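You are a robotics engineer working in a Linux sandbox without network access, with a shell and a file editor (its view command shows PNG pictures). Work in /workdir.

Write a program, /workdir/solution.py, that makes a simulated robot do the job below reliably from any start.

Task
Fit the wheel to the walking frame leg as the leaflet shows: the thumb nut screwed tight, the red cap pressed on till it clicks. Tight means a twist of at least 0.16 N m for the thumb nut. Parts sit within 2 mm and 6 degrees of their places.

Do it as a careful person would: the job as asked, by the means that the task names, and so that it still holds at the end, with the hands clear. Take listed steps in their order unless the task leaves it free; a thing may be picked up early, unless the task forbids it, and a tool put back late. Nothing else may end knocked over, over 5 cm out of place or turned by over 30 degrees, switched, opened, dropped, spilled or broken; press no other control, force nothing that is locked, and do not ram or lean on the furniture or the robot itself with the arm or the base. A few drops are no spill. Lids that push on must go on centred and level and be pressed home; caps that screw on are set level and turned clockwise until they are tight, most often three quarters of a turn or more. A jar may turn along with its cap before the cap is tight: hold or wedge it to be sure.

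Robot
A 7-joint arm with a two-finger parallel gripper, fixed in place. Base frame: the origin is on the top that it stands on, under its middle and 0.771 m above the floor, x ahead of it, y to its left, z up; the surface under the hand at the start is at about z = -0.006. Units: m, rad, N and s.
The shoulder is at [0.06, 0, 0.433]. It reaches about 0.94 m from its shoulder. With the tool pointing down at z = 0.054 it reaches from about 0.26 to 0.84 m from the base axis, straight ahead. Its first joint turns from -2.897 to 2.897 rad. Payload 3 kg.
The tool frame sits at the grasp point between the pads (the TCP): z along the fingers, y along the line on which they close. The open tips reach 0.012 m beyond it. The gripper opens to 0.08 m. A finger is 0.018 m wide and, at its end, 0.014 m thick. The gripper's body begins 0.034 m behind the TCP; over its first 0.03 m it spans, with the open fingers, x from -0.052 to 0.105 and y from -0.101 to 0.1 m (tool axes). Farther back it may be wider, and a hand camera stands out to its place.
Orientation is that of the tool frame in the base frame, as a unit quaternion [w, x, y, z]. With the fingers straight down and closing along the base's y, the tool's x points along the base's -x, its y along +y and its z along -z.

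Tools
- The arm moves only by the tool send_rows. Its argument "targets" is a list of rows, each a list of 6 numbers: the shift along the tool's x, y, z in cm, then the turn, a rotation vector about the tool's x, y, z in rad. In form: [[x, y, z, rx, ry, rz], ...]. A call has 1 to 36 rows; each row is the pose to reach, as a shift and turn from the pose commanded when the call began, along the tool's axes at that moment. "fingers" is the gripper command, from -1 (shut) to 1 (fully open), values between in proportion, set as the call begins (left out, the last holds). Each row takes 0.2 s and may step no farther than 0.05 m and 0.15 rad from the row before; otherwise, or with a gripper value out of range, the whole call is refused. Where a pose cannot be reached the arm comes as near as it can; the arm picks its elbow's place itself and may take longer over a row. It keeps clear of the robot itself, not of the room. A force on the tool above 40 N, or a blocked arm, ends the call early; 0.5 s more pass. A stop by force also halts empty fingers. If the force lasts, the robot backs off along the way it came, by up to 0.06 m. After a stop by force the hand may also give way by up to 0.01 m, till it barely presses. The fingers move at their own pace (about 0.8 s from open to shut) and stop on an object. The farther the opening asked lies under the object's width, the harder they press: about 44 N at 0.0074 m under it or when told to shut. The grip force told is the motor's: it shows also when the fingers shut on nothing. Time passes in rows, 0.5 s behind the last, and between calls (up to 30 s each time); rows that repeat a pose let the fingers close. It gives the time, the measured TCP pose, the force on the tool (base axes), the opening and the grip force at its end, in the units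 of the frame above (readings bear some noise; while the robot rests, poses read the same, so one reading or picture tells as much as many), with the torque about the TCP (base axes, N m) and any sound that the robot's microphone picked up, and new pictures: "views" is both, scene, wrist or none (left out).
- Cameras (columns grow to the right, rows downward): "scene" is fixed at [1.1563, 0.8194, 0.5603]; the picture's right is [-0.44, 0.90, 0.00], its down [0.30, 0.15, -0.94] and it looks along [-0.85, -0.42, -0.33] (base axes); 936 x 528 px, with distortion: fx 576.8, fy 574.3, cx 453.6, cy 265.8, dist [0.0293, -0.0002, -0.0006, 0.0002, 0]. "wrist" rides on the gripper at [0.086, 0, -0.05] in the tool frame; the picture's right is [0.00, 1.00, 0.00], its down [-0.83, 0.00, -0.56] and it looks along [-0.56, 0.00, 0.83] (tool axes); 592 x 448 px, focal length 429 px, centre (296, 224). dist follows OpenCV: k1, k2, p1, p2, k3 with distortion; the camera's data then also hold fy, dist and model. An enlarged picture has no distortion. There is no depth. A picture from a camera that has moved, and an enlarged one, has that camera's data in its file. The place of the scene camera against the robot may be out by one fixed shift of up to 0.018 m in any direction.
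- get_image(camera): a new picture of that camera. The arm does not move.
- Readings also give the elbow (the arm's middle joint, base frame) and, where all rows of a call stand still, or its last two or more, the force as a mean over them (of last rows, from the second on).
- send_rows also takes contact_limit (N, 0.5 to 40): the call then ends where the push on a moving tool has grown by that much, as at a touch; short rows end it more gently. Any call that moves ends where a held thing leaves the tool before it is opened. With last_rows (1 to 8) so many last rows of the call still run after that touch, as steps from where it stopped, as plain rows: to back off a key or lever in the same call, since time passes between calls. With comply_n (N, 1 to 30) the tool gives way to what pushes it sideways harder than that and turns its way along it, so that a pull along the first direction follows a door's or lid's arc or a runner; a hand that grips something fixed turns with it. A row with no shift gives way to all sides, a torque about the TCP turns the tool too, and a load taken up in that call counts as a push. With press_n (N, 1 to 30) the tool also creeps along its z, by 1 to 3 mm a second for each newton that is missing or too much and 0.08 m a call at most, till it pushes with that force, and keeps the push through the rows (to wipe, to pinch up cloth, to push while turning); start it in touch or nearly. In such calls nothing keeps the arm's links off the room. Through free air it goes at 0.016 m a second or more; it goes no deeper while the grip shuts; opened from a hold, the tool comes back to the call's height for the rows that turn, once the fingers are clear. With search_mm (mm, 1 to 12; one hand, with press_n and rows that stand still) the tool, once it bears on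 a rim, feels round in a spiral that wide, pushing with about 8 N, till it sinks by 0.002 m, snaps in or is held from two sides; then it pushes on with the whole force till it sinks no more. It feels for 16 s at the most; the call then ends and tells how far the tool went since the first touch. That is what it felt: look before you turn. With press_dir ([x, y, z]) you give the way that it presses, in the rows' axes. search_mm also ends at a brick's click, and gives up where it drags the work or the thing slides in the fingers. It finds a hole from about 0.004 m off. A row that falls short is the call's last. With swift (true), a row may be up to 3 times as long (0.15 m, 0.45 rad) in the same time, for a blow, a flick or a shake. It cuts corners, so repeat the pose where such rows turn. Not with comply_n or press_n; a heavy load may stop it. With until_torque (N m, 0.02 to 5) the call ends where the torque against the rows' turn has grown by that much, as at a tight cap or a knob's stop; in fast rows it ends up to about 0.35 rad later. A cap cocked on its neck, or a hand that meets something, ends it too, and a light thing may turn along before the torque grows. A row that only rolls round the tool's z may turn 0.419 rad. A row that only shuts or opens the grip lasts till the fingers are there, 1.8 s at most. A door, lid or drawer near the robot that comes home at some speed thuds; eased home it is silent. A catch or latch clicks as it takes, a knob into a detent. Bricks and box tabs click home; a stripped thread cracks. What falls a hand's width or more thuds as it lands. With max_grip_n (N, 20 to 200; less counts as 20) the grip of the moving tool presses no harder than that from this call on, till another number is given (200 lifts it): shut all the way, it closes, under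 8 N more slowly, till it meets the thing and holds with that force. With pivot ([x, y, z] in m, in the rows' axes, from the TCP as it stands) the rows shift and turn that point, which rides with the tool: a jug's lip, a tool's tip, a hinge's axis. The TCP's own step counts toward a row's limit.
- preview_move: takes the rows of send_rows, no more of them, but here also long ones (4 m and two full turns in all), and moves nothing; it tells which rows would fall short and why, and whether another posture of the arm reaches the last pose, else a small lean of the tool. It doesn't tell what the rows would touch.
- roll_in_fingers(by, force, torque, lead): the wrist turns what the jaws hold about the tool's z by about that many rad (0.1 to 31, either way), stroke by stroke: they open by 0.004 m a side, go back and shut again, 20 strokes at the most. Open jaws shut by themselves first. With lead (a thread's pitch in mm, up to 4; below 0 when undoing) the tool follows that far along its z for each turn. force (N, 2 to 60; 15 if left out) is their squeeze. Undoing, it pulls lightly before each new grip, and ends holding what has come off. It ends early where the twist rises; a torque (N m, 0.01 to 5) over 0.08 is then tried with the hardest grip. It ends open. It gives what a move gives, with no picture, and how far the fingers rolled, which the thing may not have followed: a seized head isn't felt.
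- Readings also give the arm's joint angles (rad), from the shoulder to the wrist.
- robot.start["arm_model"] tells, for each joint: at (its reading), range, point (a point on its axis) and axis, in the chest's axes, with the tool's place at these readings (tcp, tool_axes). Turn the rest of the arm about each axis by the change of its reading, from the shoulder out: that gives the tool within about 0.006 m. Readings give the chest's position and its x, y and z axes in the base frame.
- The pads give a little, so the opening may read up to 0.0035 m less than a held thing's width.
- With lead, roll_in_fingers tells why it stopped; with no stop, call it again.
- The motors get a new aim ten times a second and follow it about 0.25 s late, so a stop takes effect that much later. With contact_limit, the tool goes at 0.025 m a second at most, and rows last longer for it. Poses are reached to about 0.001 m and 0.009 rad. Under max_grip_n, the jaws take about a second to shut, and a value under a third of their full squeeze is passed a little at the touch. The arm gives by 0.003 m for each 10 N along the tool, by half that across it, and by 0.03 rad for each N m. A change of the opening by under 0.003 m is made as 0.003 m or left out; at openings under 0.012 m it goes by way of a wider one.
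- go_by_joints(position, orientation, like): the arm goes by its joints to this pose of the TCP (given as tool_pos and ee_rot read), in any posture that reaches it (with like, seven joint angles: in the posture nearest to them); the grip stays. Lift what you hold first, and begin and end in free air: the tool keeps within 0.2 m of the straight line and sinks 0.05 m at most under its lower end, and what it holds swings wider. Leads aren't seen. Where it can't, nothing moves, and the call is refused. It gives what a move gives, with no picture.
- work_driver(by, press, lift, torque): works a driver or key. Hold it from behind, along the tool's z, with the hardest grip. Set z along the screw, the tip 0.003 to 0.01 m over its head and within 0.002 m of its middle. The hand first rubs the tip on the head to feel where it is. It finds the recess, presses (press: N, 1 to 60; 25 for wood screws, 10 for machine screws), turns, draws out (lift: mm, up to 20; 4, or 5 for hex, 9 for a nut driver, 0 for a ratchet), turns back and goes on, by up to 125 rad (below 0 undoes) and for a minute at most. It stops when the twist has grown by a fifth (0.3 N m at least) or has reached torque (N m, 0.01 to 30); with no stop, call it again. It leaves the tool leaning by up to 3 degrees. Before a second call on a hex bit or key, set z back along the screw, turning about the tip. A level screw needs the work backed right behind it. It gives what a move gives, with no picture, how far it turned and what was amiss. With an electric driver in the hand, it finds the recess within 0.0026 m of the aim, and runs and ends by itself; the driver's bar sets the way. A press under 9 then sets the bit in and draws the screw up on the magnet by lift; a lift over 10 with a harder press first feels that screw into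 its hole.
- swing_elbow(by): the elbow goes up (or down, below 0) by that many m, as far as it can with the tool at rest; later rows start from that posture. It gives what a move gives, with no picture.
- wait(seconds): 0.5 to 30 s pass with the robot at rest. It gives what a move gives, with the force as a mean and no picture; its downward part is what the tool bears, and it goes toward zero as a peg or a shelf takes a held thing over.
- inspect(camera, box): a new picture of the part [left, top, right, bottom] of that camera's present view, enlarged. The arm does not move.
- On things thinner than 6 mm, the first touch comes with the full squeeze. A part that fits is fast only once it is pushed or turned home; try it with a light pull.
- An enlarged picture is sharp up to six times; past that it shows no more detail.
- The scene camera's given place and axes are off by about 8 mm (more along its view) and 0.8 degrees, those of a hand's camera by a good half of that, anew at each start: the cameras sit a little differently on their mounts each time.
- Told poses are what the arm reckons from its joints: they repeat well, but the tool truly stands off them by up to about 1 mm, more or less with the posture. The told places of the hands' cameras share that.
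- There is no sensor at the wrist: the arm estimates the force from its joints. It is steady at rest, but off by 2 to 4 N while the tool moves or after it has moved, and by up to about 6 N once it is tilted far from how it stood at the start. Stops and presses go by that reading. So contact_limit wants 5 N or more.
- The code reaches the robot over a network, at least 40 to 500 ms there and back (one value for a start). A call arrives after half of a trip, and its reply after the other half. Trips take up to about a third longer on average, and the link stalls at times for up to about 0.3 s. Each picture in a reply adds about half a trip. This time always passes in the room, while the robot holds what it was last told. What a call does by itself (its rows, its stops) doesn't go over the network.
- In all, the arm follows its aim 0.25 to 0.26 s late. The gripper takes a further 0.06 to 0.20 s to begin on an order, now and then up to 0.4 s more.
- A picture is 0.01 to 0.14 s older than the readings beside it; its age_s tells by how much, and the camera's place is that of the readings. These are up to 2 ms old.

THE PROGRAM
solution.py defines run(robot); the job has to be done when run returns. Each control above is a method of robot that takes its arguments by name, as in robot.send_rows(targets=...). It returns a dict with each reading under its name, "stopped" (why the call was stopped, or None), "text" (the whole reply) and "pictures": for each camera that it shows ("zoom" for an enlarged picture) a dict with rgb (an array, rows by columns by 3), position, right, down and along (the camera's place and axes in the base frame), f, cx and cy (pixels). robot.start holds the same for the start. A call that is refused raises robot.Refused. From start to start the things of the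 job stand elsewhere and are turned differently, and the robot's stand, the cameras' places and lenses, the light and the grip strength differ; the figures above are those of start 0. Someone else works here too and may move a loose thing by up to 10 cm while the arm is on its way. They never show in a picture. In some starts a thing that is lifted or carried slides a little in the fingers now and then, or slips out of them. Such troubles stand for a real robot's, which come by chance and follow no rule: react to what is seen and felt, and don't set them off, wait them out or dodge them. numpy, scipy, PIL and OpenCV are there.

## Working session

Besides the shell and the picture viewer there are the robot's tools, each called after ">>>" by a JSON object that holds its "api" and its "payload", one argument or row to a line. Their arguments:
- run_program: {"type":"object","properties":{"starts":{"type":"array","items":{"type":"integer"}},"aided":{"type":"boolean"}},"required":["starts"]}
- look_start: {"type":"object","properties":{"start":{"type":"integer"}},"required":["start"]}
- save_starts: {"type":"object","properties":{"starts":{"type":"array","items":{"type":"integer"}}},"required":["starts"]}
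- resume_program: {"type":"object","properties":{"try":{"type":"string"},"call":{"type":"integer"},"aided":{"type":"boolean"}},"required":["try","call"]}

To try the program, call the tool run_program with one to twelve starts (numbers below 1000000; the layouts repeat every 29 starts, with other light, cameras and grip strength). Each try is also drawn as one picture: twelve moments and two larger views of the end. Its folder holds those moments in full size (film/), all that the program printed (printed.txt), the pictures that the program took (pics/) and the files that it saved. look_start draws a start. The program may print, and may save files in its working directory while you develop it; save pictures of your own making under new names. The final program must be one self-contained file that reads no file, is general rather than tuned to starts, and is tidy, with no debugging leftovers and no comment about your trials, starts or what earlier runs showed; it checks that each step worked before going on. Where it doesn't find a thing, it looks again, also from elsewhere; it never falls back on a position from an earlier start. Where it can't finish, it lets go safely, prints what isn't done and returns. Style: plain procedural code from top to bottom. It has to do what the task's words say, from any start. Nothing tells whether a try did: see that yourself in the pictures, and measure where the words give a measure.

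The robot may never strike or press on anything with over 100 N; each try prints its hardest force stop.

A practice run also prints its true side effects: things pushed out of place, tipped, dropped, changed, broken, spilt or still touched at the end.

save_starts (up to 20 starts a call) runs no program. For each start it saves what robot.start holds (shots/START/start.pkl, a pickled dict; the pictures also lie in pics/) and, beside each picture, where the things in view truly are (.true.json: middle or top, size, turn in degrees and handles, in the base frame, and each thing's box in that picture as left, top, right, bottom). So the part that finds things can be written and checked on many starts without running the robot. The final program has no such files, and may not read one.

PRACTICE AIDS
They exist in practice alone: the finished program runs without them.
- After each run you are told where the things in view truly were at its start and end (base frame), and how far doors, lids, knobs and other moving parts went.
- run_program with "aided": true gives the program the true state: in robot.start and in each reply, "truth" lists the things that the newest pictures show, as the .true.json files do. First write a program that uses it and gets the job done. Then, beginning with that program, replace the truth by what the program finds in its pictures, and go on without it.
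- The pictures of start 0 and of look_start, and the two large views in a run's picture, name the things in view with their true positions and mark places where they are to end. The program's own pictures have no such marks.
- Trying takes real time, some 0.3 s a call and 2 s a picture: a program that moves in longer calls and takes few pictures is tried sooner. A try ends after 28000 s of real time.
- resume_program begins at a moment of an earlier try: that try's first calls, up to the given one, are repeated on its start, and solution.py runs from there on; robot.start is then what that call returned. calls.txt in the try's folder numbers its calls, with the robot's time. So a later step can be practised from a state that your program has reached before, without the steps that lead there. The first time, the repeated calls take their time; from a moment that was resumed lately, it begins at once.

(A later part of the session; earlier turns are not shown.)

View /tmp/s.png

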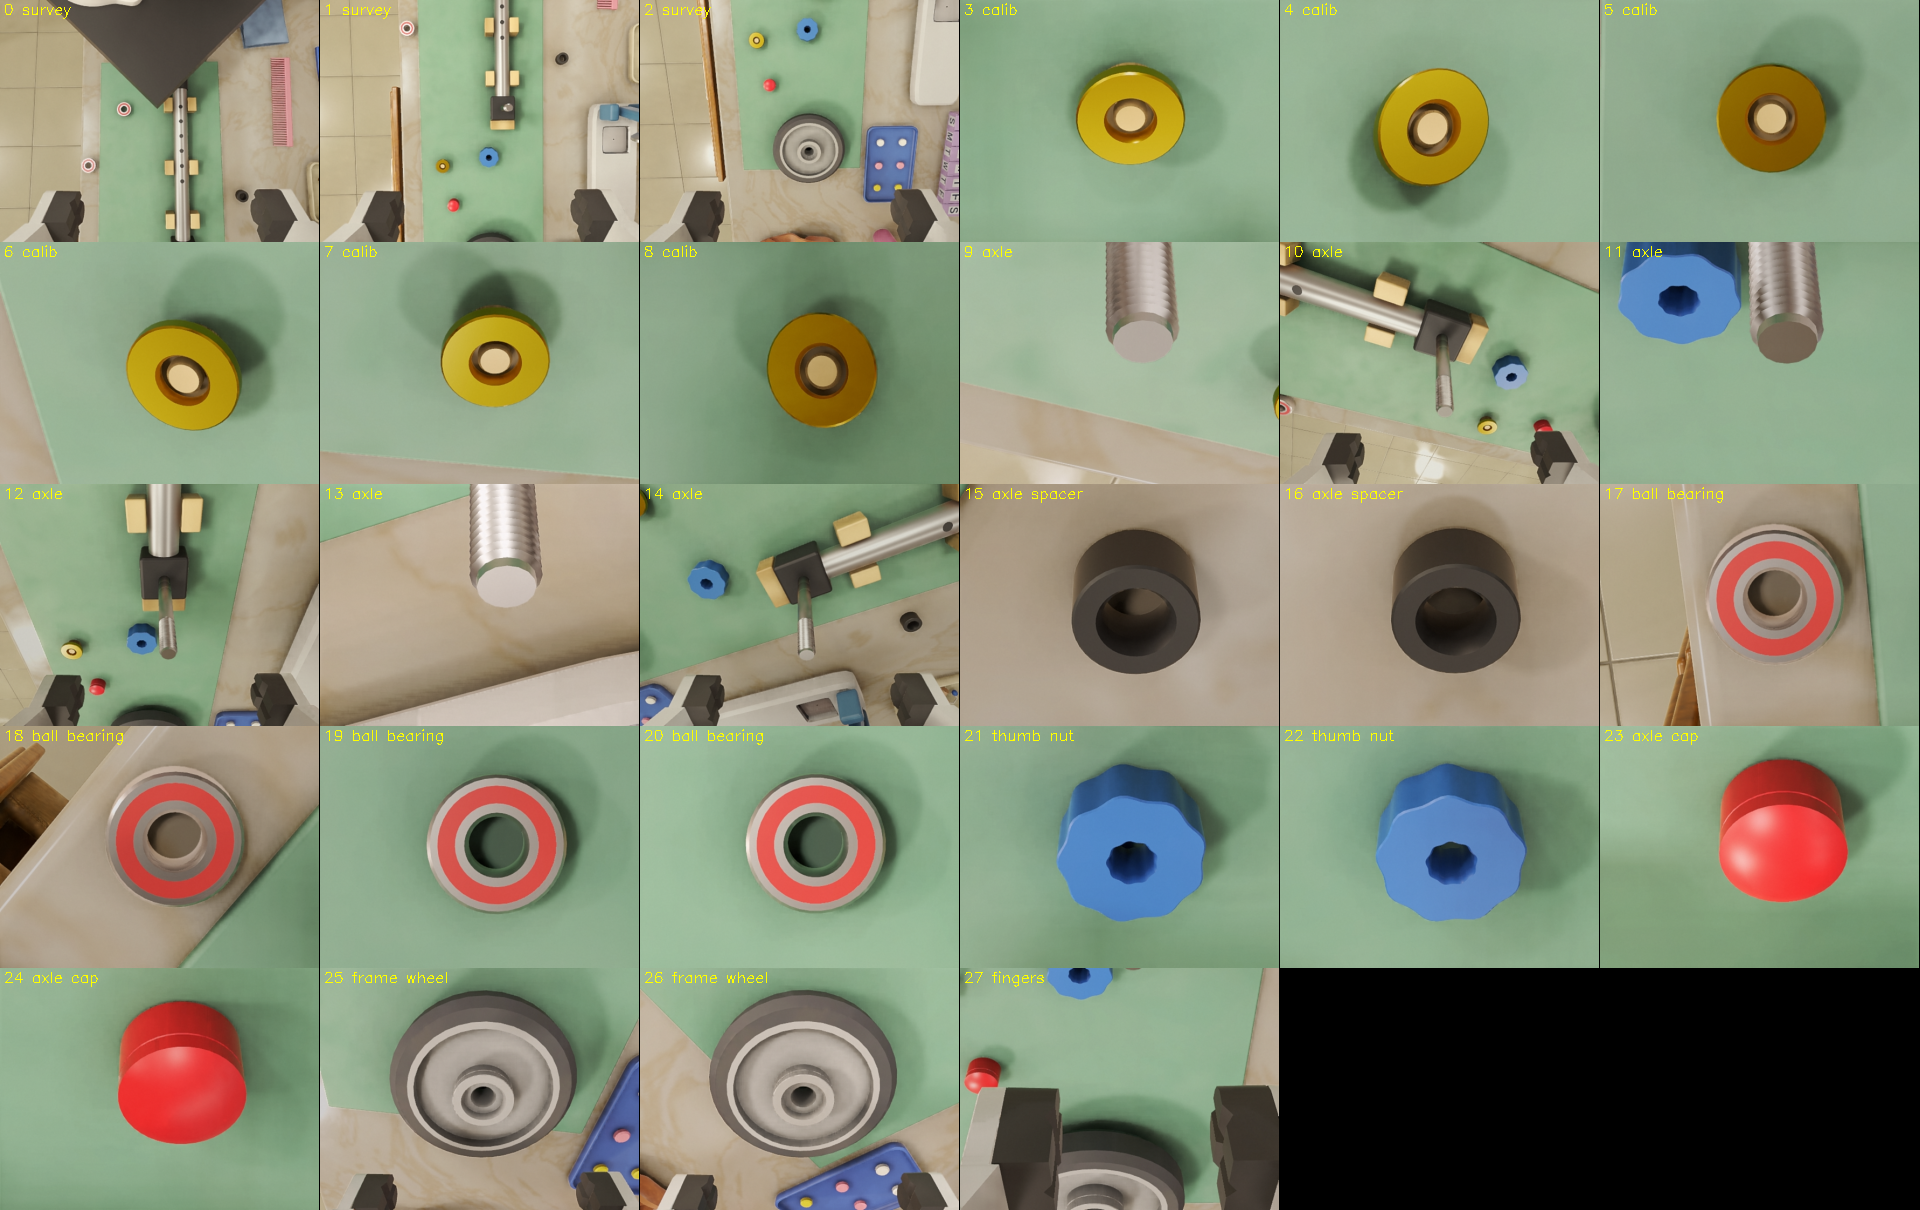

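```bash
cd /workdir && ls -la . src runs && cat src/a_base.py
```

```text
.:
total 96
drwxr-xr-x  7 agent agent  4096 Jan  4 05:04 .
drwxr-xr-x 22 root  root   4096 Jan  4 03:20 ..
-rw-r--r--  1 agent agent  1274 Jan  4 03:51 ex1.py
-rw-r--r--  1 agent agent  2340 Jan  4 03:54 ex2.py
-rw-r--r--  1 agent agent   781 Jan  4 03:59 ex3.py
-rw-r--r--  1 agent agent  2350 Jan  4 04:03 ex4.py
-rw-r--r--  1 agent agent  2529 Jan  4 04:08 ex5.py
-rw-r--r--  1 agent agent  1819 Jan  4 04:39 ex6.py
-rw-r--r--  1 agent agent  1682 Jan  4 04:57 kin.py
-rw-r--r--  1 agent agent   577 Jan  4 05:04 ld.py
-rw-r--r--  1 agent agent  2981 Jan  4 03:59 lib0.py
drwxr-xr-x  2 agent agent  4096 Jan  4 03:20 pics
drwxr-xr-x 13 agent agent  4096 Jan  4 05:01 runs
-rw-r--r--  1 agent agent   943 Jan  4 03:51 sheet.py
drwxr-xr-x 42 agent agent  4096 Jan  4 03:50 shots
-rw-r--r--  1 agent agent 14453 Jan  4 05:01 solution.py
drwxr-xr-x  2 agent agent  4096 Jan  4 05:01 src
drwxr-xr-x  3 agent agent  4096 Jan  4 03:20 start0
-rw-r--r--  1 agent agent  1969 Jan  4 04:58 t_mat.py
-rw-r--r--  1 agent agent  1290 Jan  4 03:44 tab.py

runs:
total 52
drwxr-xr-x 13 agent agent 4096 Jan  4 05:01 .
drwxr-xr-x  7 agent agent 4096 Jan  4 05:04 ..
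drwxr-xr-x  4 agent agent 4096 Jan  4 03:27 002_start0
drwxr-xr-x  4 agent agent 4096 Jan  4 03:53 004_start1
drwxr-xr-x  4 agent agent 4096 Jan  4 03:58 005_start1
drwxr-xr-x  4 agent agent 4096 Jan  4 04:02 006_start1
drwxr-xr-x  4 agent agent 4096 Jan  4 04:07 007_start1
drwxr-xr-x  4 agent agent 4096 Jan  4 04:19 008_start1
drwxr-xr-x  4 agent agent 4096 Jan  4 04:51 009_start1
drwxr-xr-x  4 agent agent 4096 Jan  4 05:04 010_start0
drwxr-xr-x  4 agent agent 4096 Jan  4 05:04 010_start11
drwxr-xr-x  4 agent agent 4096 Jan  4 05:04 010_start13
drwxr-xr-x  4 agent agent 4096 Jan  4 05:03 010_start15

src:
total 28
drwxr-xr-x 2 agent agent  4096 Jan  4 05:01 .
drwxr-xr-x 7 agent agent  4096 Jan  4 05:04 ..
-rw-r--r-- 1 agent agent 10280 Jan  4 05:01 a_base.py
-rw-r--r-- 1 agent agent  2151 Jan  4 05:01 dev.py
-rw-r--r-- 1 agent agent  2022 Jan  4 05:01 x_collect.py
"""Fits the wheel to the walking frame leg.

The leaflet's order is spacer, bearing, wheel, bearing, washer, thumb nut, cap.
The scene camera finds the mat, the wrist camera does all the measuring: it is
first calibrated on one of the parts, and from then on the outlines of the parts
and of the axle are fitted to enlarged pictures, on the mat, in the fingers and
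on the axle. Lengths are in metres and in the base frame unless marked as mm.
"""
import cv2
import numpy as np
from scipy.optimize import least_squares
from scipy.spatial.transform import Rotation

MM = 0.001
UP = np.array([0.0, 0.0, 1.0])

TIP = 0.012             # the fingertips, beyond the TCP
PALM = 0.034            # the gripper's body, behind the TCP
FULL_OPENING = 0.08
MAT_THICKNESS = 0.004
TRAVEL_HEIGHT = 0.165   # of the TCP over the mat

ARM = {}                # the latest readings
MODEL = {}              # the arm's joints and the wrist camera's mount
KIT = {}                # the mat, the axle, the loose parts and the fitted ones


class Trouble(Exception):
    """A step did not work."""


# ---------------------------------------------------------------- geometry

def unit(v):
    return v / np.maximum(np.linalg.norm(v, axis=-1, keepdims=True), 1e-12)


def turn(vector):
    return Rotation.from_rotvec(vector).as_matrix()


def rotvec(matrix):
    return Rotation.from_matrix(matrix).as_rotvec()


def heading(angle):
    return np.stack([np.cos(angle), np.sin(angle), np.zeros_like(angle)], -1)


def angle_between(a, b):
    return float(np.arccos(np.clip(unit(a) @ unit(b), -1, 1)))


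def swing(a, b):
    """The shortest rotation that takes direction a to direction b."""
    return turn(unit(np.cross(a, b)) * angle_between(a, b))


def hand(yaw, lean=0.0):
    """Fingers down with the camera's side toward yaw; lean raises that side."""
    x = heading(yaw)
    return np.column_stack([x, np.cross(-UP, x), -UP]) @ turn([0, lean, 0])


def yaw_of(R):
    return np.arctan2(R[0, 1], -R[1, 1])


def bearing_of(p):
    """Direction and level distance of a point from the shoulder."""
    d = p - MODEL["shoulder"]
    return np.arctan2(d[1], d[0]), np.hypot(d[0], d[1])


def wrist_roll(p, R):
    """The last joint's angle for this pose, within its range."""
    middle = MODEL["range"][6].mean()
    return (bearing_of(p)[0] - yaw_of(R) - middle) % (2 * np.pi) - np.pi + middle


# -------------------------------------------------------------- kinematics

def forward(q):
    """TCP, tool axes and Jacobian at these joint angles."""
    R, t = np.eye(3), MODEL["chest"]
    axes, points = [], []
    turns = turn(MODEL["axis"] * (q - MODEL["at"])[:, None])
    for axis, point, T in zip(MODEL["axis"], MODEL["point"], turns):
        axes.append(R @ axis)
        points.append(R @ point + t)
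        t, R = t + R @ (point - T @ point), R @ T
    tcp, axes = R @ MODEL["tcp"] + t, np.array(axes)
    jacobian = np.vstack([np.cross(axes, tcp - np.array(points)).T, axes.T])
    return tcp, R @ MODEL["tool_axes"].T, jacobian


def posture(p, R):
    """Elbow-up joint angles for a pose, or None if it is not comfortably in reach."""
    q = np.array([bearing_of(p)[0], 0.5, 0.0, 2.2, 0.0, 0.44, wrist_roll(p, R)])
    freedom = np.array([1, 1, 0.5, 1, 0.4, 1, 1])
    for _ in range(40):
        tcp, axes, jacobian = forward(q)
        error = np.r_[p - tcp, rotvec(R @ axes.T)]
        if np.abs(error).max() < 5e-4:
            low, high = MODEL["range"].T
            inside = np.all((q > low + 0.05) & (q < high - 0.04))
            return q if inside and q[3] > 0.75 and abs(q[2]) < 0.8 and abs(q[4]) < 1.2 else None
        A = jacobian * freedom
        step = freedom * (A.T @ np.linalg.solve(A @ A.T + 1e-4 * np.eye(6), error))
        q = q + step * min(1.0, 0.4 / np.abs(step).max())
    return None


# ------------------------------------------------------------------ motion

def read(reply):
    w, x, y, z = reply["ee_rot"]
    ARM.update(p=np.array(reply["tool_pos"]), R=Rotation.from_quat([x, y, z, w]).as_matrix(),
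               q=np.array(reply["joint angles"]), width=reply["grip_width"],
               twist=reply["moment"][2], force=np.array(reply["contact_force"]),
               stopped=reply["stopped"], text=reply["text"])
    return reply


def line(p0, R0, p1, R1, step):
    """Poses along a straight line; the hand turns the way that the wrist allows."""
    yaws = [bearing_of(p)[0] + np.pi - wrist_roll(p, R) for p, R in ((p0, R0), (p1, R1))]
    leans = [rotvec(hand(yaw).T @ R) for yaw, R in zip(yaws, (R0, R1))]
    sweep = abs(yaws[1] - yaws[0]) + np.linalg.norm(leans[1] - leans[0])
    count = int(max(1, np.ceil(np.linalg.norm(p1 - p0) / step), np.ceil(sweep / 0.13)))
    return [(p0 + (p1 - p0) * k,
             hand(yaws[0] + (yaws[1] - yaws[0]) * k) @ turn(leans[0] + (leans[1] - leans[0]) * k))
            for k in np.arange(1, count + 1) / count]


def as_rows(poses):
    return [np.r_[100 * ARM["R"].T @ (p - ARM["p"]), rotvec(ARM["R"].T @ R)].tolist()
            for p, R in poses]


def move(robot, p, R=None, step=0.03, rest=0, **options):
    """Moves in a straight line. False if the move was stopped or fell short."""
    R = ARM["R"] if R is None else R
    for _ in range(12):
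        poses = line(ARM["p"], ARM["R"], p, R, step)
        last = len(poses) <= 20
        read(robot.send_rows(targets=as_rows(poses + poses[-1:] * rest if last else poses[:18]),
                             **options))
        if ARM["stopped"] or "out of reach" in ARM["text"]:
            return False
        if last:
            return True
    return False


def settle(robot, p, R):
    """Takes out what is left of a move's error."""
    for _ in range(3):
        if np.linalg.norm(p - ARM["p"]) < 0.3 * MM and np.linalg.norm(rotvec(ARM["R"].T @ R)) < 0.006:
            return
        move(robot, p, R, rest=1)


def feel(robot, p, limit, R=None):
    """Moves slowly toward p. True if a push of that many newtons ended the move."""
    return not move(robot, p, R, step=0.004, contact_limit=limit) and bool(ARM["stopped"])


def set_jaws(robot, opening):
    fingers = float(np.clip(2 * opening / FULL_OPENING - 1, -1, 1))
    read(robot.send_rows(targets=[[0.0] * 6] * 4, fingers=fingers))


def lifted(p):
    """The point at travel height, and in easy reach, from which p is approached."""
    angle, distance = bearing_of(p)
    level = MODEL["shoulder"] * [1, 1, 0] + heading(angle) * np.clip(distance, 0.36, 0.76)
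    return level + UP * max(p[2], KIT["mat_z"] + TRAVEL_HEIGHT)


def mend_posture(robot):
    """Brings the elbow back up and the wrist back round where they have drifted."""
    q = posture(ARM["p"], ARM["R"])
    if q is not None and np.abs(q - ARM["q"])[[2, 4]].max() > 0.6:
        x, y, z, w = Rotation.from_matrix(ARM["R"]).as_quat()
        read(robot.go_by_joints(position=ARM["p"].tolist(), orientation=[w, x, y, z], like=q.tolist()))


def travel(robot, p, R):
    """Goes to a pose by way of travel height; large turns are made over the mat."""
    legs = [(lifted(ARM["p"]), ARM["R"])]
    if abs(wrist_roll(p, R) - wrist_roll(ARM["p"], ARM["R"])) > 0.6:
        middle = KIT["mat_middle"] * [1, 1, 0] + UP * max(lifted(p)[2], lifted(ARM["p"])[2])
        legs += [(middle, ARM["R"]), (middle, R)]
    legs += [(lifted(p), R), (p, R)]
    for k, (point, axes) in enumerate(legs):
        if np.linalg.norm(point - ARM["p"]) > 0.004 or np.linalg.norm(rotvec(ARM["R"].T @ axes)) > 0.02:
            if not move(robot, point, axes) and ARM["stopped"]:
                return False
        if k < len(legs) - 1:
            mend_posture(robot)
    settle(robot, p, R)
    return np.linalg.norm(p - ARM["p"]) < 0.003


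def wake(robot):
    read(robot.start)
    MODEL.update({key: np.array(value, float) for key, value in robot.start["arm_model"].items()})
    MODEL["chest"] = np.array(robot.start["chest position"])
    MODEL["shoulder"] = MODEL["chest"] + MODEL["point"][1]
    wrist = robot.start["pictures"]["wrist"]
    told = np.column_stack([wrist["right"], wrist["down"], wrist["along"]])
    MODEL.update(mount_R=ARM["R"].T @ told, mount_p=ARM["R"].T @ (wrist["position"] - ARM["p"]),
                 lens={key: wrist[key] for key in ("f", "cx", "cy")}, frame=wrist["rgb"].shape[1::-1],
                 fix=np.zeros(6))


# ----------------------------------------------------------------- cameras

def project(view, points):
    """Pixels and depths of points."""
    local = (points - view["p"]) @ view["R"]
    depth = np.maximum(local[..., 2], 1e-4)
    return local[..., :2] / depth[..., None] * view["f"] + [view["cx"], view["cy"]], depth


def ray(view, pixel):
    return unit(view["R"] @ [pixel[0] - view["cx"], pixel[1] - view["cy"], view["f"]])


def on_level(view, pixel, z):
    direction = ray(view, pixel)
    return view["p"] + direction * (z - view["p"][2]) / min(direction[2], -1e-3)


def corrected(p, R, fix):
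    """A told place of the wrist camera, put right by the calibration."""
    return {"p": p + R @ fix[:3], "R": R @ turn(fix[3:])}


def wrist_view(p, R):
    """The wrist camera as it would stand with the tool in this pose."""
    return {**MODEL["lens"], **corrected(p + R @ MODEL["mount_p"], R @ MODEL["mount_R"], MODEL["fix"])}


def as_view(picture):
    told = np.column_stack([picture["right"], picture["down"], picture["along"]])
    told = picture["position"], Rotation.from_matrix(told).as_matrix()
    return {"rgb": picture["rgb"], "f": picture["f"], "cx": picture["cx"] - 0.5, "cy": picture["cy"] - 0.5,
            "told": told, **corrected(*told, MODEL["fix"])}


def wide_picture(robot):
    return as_view(robot.get_image(camera="wrist")["pictures"]["wrist"])


def close_picture(robot, point, reach):
    """An enlarged wrist picture of all that lies within reach of a point."""
    width, height = MODEL["frame"]
    pixel, depth = project(wrist_view(ARM["p"], ARM["R"]), point)
    half = np.clip(reach * MODEL["lens"]["f"] / depth, height / 12, height / 2) * np.array([width / height, 1])
    pixel = np.clip(pixel, half, [width, height] - half)
    box = np.clip(np.r_[pixel - half, pixel + half].round(), 0, [width, height] * 2)
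    return as_view(robot.inspect(camera="wrist", box=box.astype(int).tolist())["pictures"]["zoom"])
```

```bash
cd /workdir && cat src/dev.py src/x_collect.py ld.py sheet.py t_mat.py tab.py
```

```text
# ---- development logger
import pickle as _pk, time as _tm, os as _os, traceback as _tb
np.set_printoptions(precision=4, suppress=True, linewidth=200)
_OUT = open('out.txt', 'w'); _LOG = []; _TAG = ['']; _TRUTH = {}
def say(*a): print(*a, file=_OUT, flush=True)
class Spy:
    def __init__(s, r): s.r = r; s.start = r.start; s.Refused = r.Refused; s.n = 0; s.t0 = _tm.time()
    def __getattr__(s, name):
        def f(**kw):
            s.n += 1
            r = getattr(s.r, name)(**kw)
            import sys
            fr = sys._getframe(1); st = []
            while fr and fr.f_code.co_name != 'run' and len(st) < 8: st.append(fr.f_code.co_name); fr = fr.f_back
            who = '<'.join(st[:4])
            if 'truth' in r: _TRUTH['now'] = r['truth']
            if 'tool_pos' in r:
                skip = ('clock','tool_pos','ee_rot','contact_force','moment','grip_width','gripper_force','joint angles','elbow','chest','joints allow','mean force')
                extra = [l[:110] for l in r['text'].split('\n') if not l.startswith(skip)]
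                o = {k: (round(v, 3) if isinstance(v, float) else v) for k, v in kw.items() if k not in ('targets', 'position', 'orientation', 'like')}
                say(f"  #{s.n} {name[:6]} {who} t={r['clock']} real={_tm.time()-s.t0:.0f}", r['tool_pos'], 'F', r['contact_force'], 'Mz', r['moment'][2], 'q', np.round(r['joint angles'], 2).tolist(), 'w', r['grip_width'], o, ' / '.join(extra))
            for cam, pic in r.get('pictures', {}).items():
                ok, enc = cv2.imencode('.png', pic['rgb'])
                _LOG.append(dict(n=s.n, tag=_TAG[0] or who, cam=kw.get('camera'), pic={**pic, 'rgb': enc}, p=ARM['p'].copy(), R=ARM['R'].copy(), width=ARM['width'], truth=r.get('truth'), fix=MODEL['fix'].copy()))
                say(f"  #{s.n} picture {len(_LOG)-1} {who}")
            return r
        return f
_run = run
def run(robot):
    try:
        _run(Spy(robot))
    except BaseException:
        say(_tb.format_exc()); raise
    finally:
        _pk.dump(dict(log=_LOG, model=MODEL, kit={k: v for k, v in KIT.items()}, truth=robot.start.get('truth')), open('log.pkl', 'wb'))
def run(robot):
    wake(robot)
    T=[]
    for t in robot.start['truth']:
        if t['centre'] not in [o['centre'] for o in T]: T.append(t)
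    get=lambda n:[t for t in T if t['name']==n]
    leg=get('walking frame leg')[0]; a=np.radians(leg['yaw']); u=heading(a); v=np.cross(UP,u)
    ax=np.array(leg['centre'])+u*(leg['size'][0]/2-leg['size'][1]/2); ax[2]=leg['foot_top_z'][1]
    KIT.update(mat_z=leg['foot_top_z'][0],mat_middle=ax-v*0.034)
    mid=KIT['mat_middle']*[1,1,0]
    move(robot,np.array([*ARM['p'][:2],0.33]))
    for du,lean in ((-0.14,0.7),(0.05,0.55),(0.2,0.35)):
        p=mid+u*du+UP*0.31
        move(robot,p,hand(a+np.pi,lean),rest=1); _TAG[0]='survey'; wide_picture(robot)
    c=np.array(get('thick washer')[0]['centre']); az=bearing_of(c)[0]
    _TAG[0]='calib'
    move(robot,c+UP*0.2,hand(az+np.pi))
    for dy,lean,off in ((1.5,0,(0,0,0.085)),(1.5,0.3,(0.04,0.08,0.16)),(0,0.45,(-0.01,0,0.085)),(0,-0.15,(0.03,-0.07,0.15)),(-1.5,0,(0,0,0.085)),(-1.5,0.3,(0.04,-0.03,0.11))):
        R=hand(az+np.pi+dy,lean); move(robot,c-R@np.array(off)+UP*0.04,R); move(robot,c-R@np.array(off),R,rest=1); close_picture(robot,c,0.025); move(robot,ARM['p']+UP*0.04)
    move(robot,lifted(ARM['p']))
    _TAG[0]='axle'
    for dy in (-1.2,0,1.2):
        travel(robot,ax+UP*0.03,hand(a+np.pi+dy)); close_picture(robot,ax,0.015); wide_picture(robot)
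    for n in ('axle spacer','ball bearing','thumb nut','axle cap','frame wheel'):
        for t in get(n):
            c=np.array(t['centre']); az,r=bearing_of(c); _TAG[0]=n
            for dy in (0,0.8):
                R=hand(az+np.pi+dy,0.45 if r<0.42 else -0.3 if r>0.76 else 0)
                p=c-R[:,2]*(0.09 if np.hypot(*(c-ax)[:2])<0.14 or r<0.3 or n=='frame wheel' else 0.05)
                if dy==0: travel(robot,p,R)
                else: move(robot,p,R,rest=1)
                close_picture(robot,c,t['size'][0]*0.6+0.006)
    travel(robot,ax+UP*0.06,hand(a+np.pi))
    set_jaws(robot,0.03); _TAG[0]='fingers'; close_picture(robot,ARM['p'],0.02)
import pickle,cv2,numpy as np,sys
from sheet import sheet
def load(run):
    D=pickle.load(open(f'/workdir/runs/{run}/log.pkl','rb'))
    for e in D['log']: e['pic']['rgb']=cv2.imdecode(e['pic']['rgb'],cv2.IMREAD_COLOR)
    return D
if __name__=='__main__':
    L=load(sys.argv[1])['log']
    idx=eval(sys.argv[2]) if len(sys.argv)>2 else range(len(L))
    idx=[i for i in idx if i<len(L)]
    sheet([L[i]['pic']['rgb'] for i in idx],'/tmp/s.png',int(sys.argv[3]) if len(sys.argv)>3 else 6,int(sys.argv[4]) if len(sys.argv)>4 else 320,[f"{i} {L[i]['tag'][:30]}" for i in idx])
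import sys,pickle,numpy as np,cv2
from PIL import Image
def sheet(ims,out,cols=4,w=480,labels=None):
    h=int(w*448/592); rows=(len(ims)+cols-1)//cols
    W=np.zeros((rows*h,cols*w,3),np.uint8)
    for k,im in enumerate(ims):
        s=min(w/im.shape[1],h/im.shape[0]); t=cv2.resize(im,(int(im.shape[1]*s),int(im.shape[0]*s)),interpolation=cv2.INTER_AREA).copy()
        cv2.putText(t,str(labels[k] if labels else k),(3,14),0,0.5,(255,255,0),1)
        W[(k//cols)*h:(k//cols)*h+t.shape[0],(k%cols)*w:(k%cols)*w+t.shape[1]]=t
    Image.fromarray(W).save(out)
if __name__=='__main__':
    L=pickle.load(open(sys.argv[1]+'/log.pkl','rb'))
    idx=eval(sys.argv[2]) if len(sys.argv)>2 else range(len(L))
    idx=[i for i in idx if i<len(L)]
    cols=int(sys.argv[3]) if len(sys.argv)>3 else 4
    w=int(sys.argv[4]) if len(sys.argv)>4 else 480
    sheet([L[i]['pic']['rgb'] for i in idx],'/tmp/s.png',cols,w,[f"{i} {L[i]['tag']}" for i in idx])
import pickle,json,numpy as np,cv2
from sheet import sheet
def project(pic,P):
    d=np.asarray(P)-pic['position']; z=np.maximum(d@pic['along'],1e-6)
    x,y=d@pic['right']/z,d@pic['down']/z
    if 'dist' in pic:
        k=1+pic['dist'][0]*(x*x+y*y); x,y=x*k,y*k
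    return np.stack([pic['cx']+pic['f']*x,pic['cy']+pic.get('fy',pic['f'])*y],-1)
ims=[]
for s in list(range(20))+list(range(29,49)):
    st=pickle.load(open(f'shots/{s}/start.pkl','rb')); pic=st['pictures']['scene']
    T=json.load(open(f'shots/{s}/pics/000_scene.true.json'))['things']
    leg=[t for t in T if t['name']=='walking frame leg'][0]
    a=np.radians(leg['yaw']); u=np.array([np.cos(a),np.sin(a)]); v=np.array([-u[1],u[0]]); k=leg['size'][0]/.3
    c=np.array(leg['centre'][:2])+k*(0.131*u-0.0335*v)
    g=np.arange(-1,1,0.004); X,Y=np.meshgrid(g,g)
    uv=project(pic,np.stack([X,Y,0*X],-1)).astype(np.float32)
    top=cv2.remap(cv2.GaussianBlur(pic['rgb'],(0,0),1),uv,None,cv2.INTER_LINEAR).astype(float)+1
    rgb=pic['rgb'].reshape(-1,3)+1.0; lg=np.log(rgb[(rgb.min(1)>100)&(rgb.max(1)<245)]); wb=np.exp(np.median(lg-lg.mean(1,keepdims=True),0))
    r,gg,b=(top/wb).transpose(2,0,1)
    green=np.log(gg/r); gb=np.log(gg/b)
    m=(green>0.17)&(gb>0)&(gg>30)&(np.hypot(X,Y)<0.98)
    m=cv2.morphologyEx(m.astype(np.uint8),cv2.MORPH_OPEN,np.ones((3,3)))
    m=cv2.morphologyEx(m,cv2.MORPH_CLOSE,np.ones((7,7)))
    n,lab,stt,_=cv2.connectedComponentsWithStats(m)
    o=np.argsort(-stt[1:,4])+1
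    pts=np.c_[X[lab==o[0]],Y[lab==o[0]]].astype(np.float32)
    (cx,cy),(w,h),ang=cv2.minAreaRect(pts)
    if w<h: w,h,ang=h,w,ang+90
    e=np.array([cx,cy])-c
    print(s,f'err {e@u*1000:.0f} {e@v*1000:.0f} ang {(ang-leg["yaw"]+90)%180-90:.1f} size {w:.2f} {h:.2f} g {np.median(green[lab==o[0]]):.2f} {np.median(gb[lab==o[0]]):.2f}',end=' | ' if s%2==0 else '\n')
    vis=top.copy(); vis[lab==o[0]]*=[1,0.6,1]; ims.append(vis.clip(0,255).astype(np.uint8)[::-1])
sheet(ims[:8],'/tmp/s.png',4,480)
import json,pickle,numpy as np,sys
from scipy.spatial.transform import Rotation as Ro
np.set_printoptions(precision=3,suppress=True,linewidth=200)
for s in map(int,sys.argv[1:]):
    T=json.load(open(f'shots/{s}/pics/000_scene.true.json'))['things']
    T2=json.load(open(f'shots/{s}/pics/000_wrist.true.json'))['things']
    st=pickle.load(open(f'shots/{s}/start.pkl','rb'))
    leg=[t for t in T if t['name']=='walking frame leg'][0]
    a=np.radians(leg['yaw']);R=np.array([[np.cos(a),np.sin(a)],[-np.sin(a),np.cos(a)]]);c=np.array(leg['centre'][:2])
    f=lambda p:np.round(R@(np.array(p[:2])-c)*1000).astype(int)
    print(s,'leg',leg['centre'],leg['size'],leg['yaw'],leg['foot_top_z'],'base',f([0,0]),'sh',f([.06,0]),'tcp',f(st['tool_pos']),st['tool_pos'][2],np.array(st['joint angles']))
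    out=''
    seen=[]
    for t in T+T2:
        if t['name'] in('axle spacer','ball bearing','frame wheel','thick washer','thumb nut','axle cap','crusher lever','wheel jig') and t['centre'] not in seen:
            seen.append(t['centre'])
            out+=f" {t['name'].split()[-1][:5]}{f(t['centre'])}"+(f"T{t['tilt']}" if t.get('tilt') else '')+(f"({t['now']})" if 'now' in t else '')
            if t['name']=='frame wheel': out+=f"r={np.hypot(*t['centre'][:2]):.3f}"
    print('   ',out)
```

```bash
cd /workdir && python3 ld.py 010_start0 "range(28)" 6 320 && cp /tmp/s.png /tmp/s0.png && python3 ld.py 010_start11 "range(28)" 6 320 && cp /tmp/s.png /tmp/s11.png
```

```text
(no output)
```

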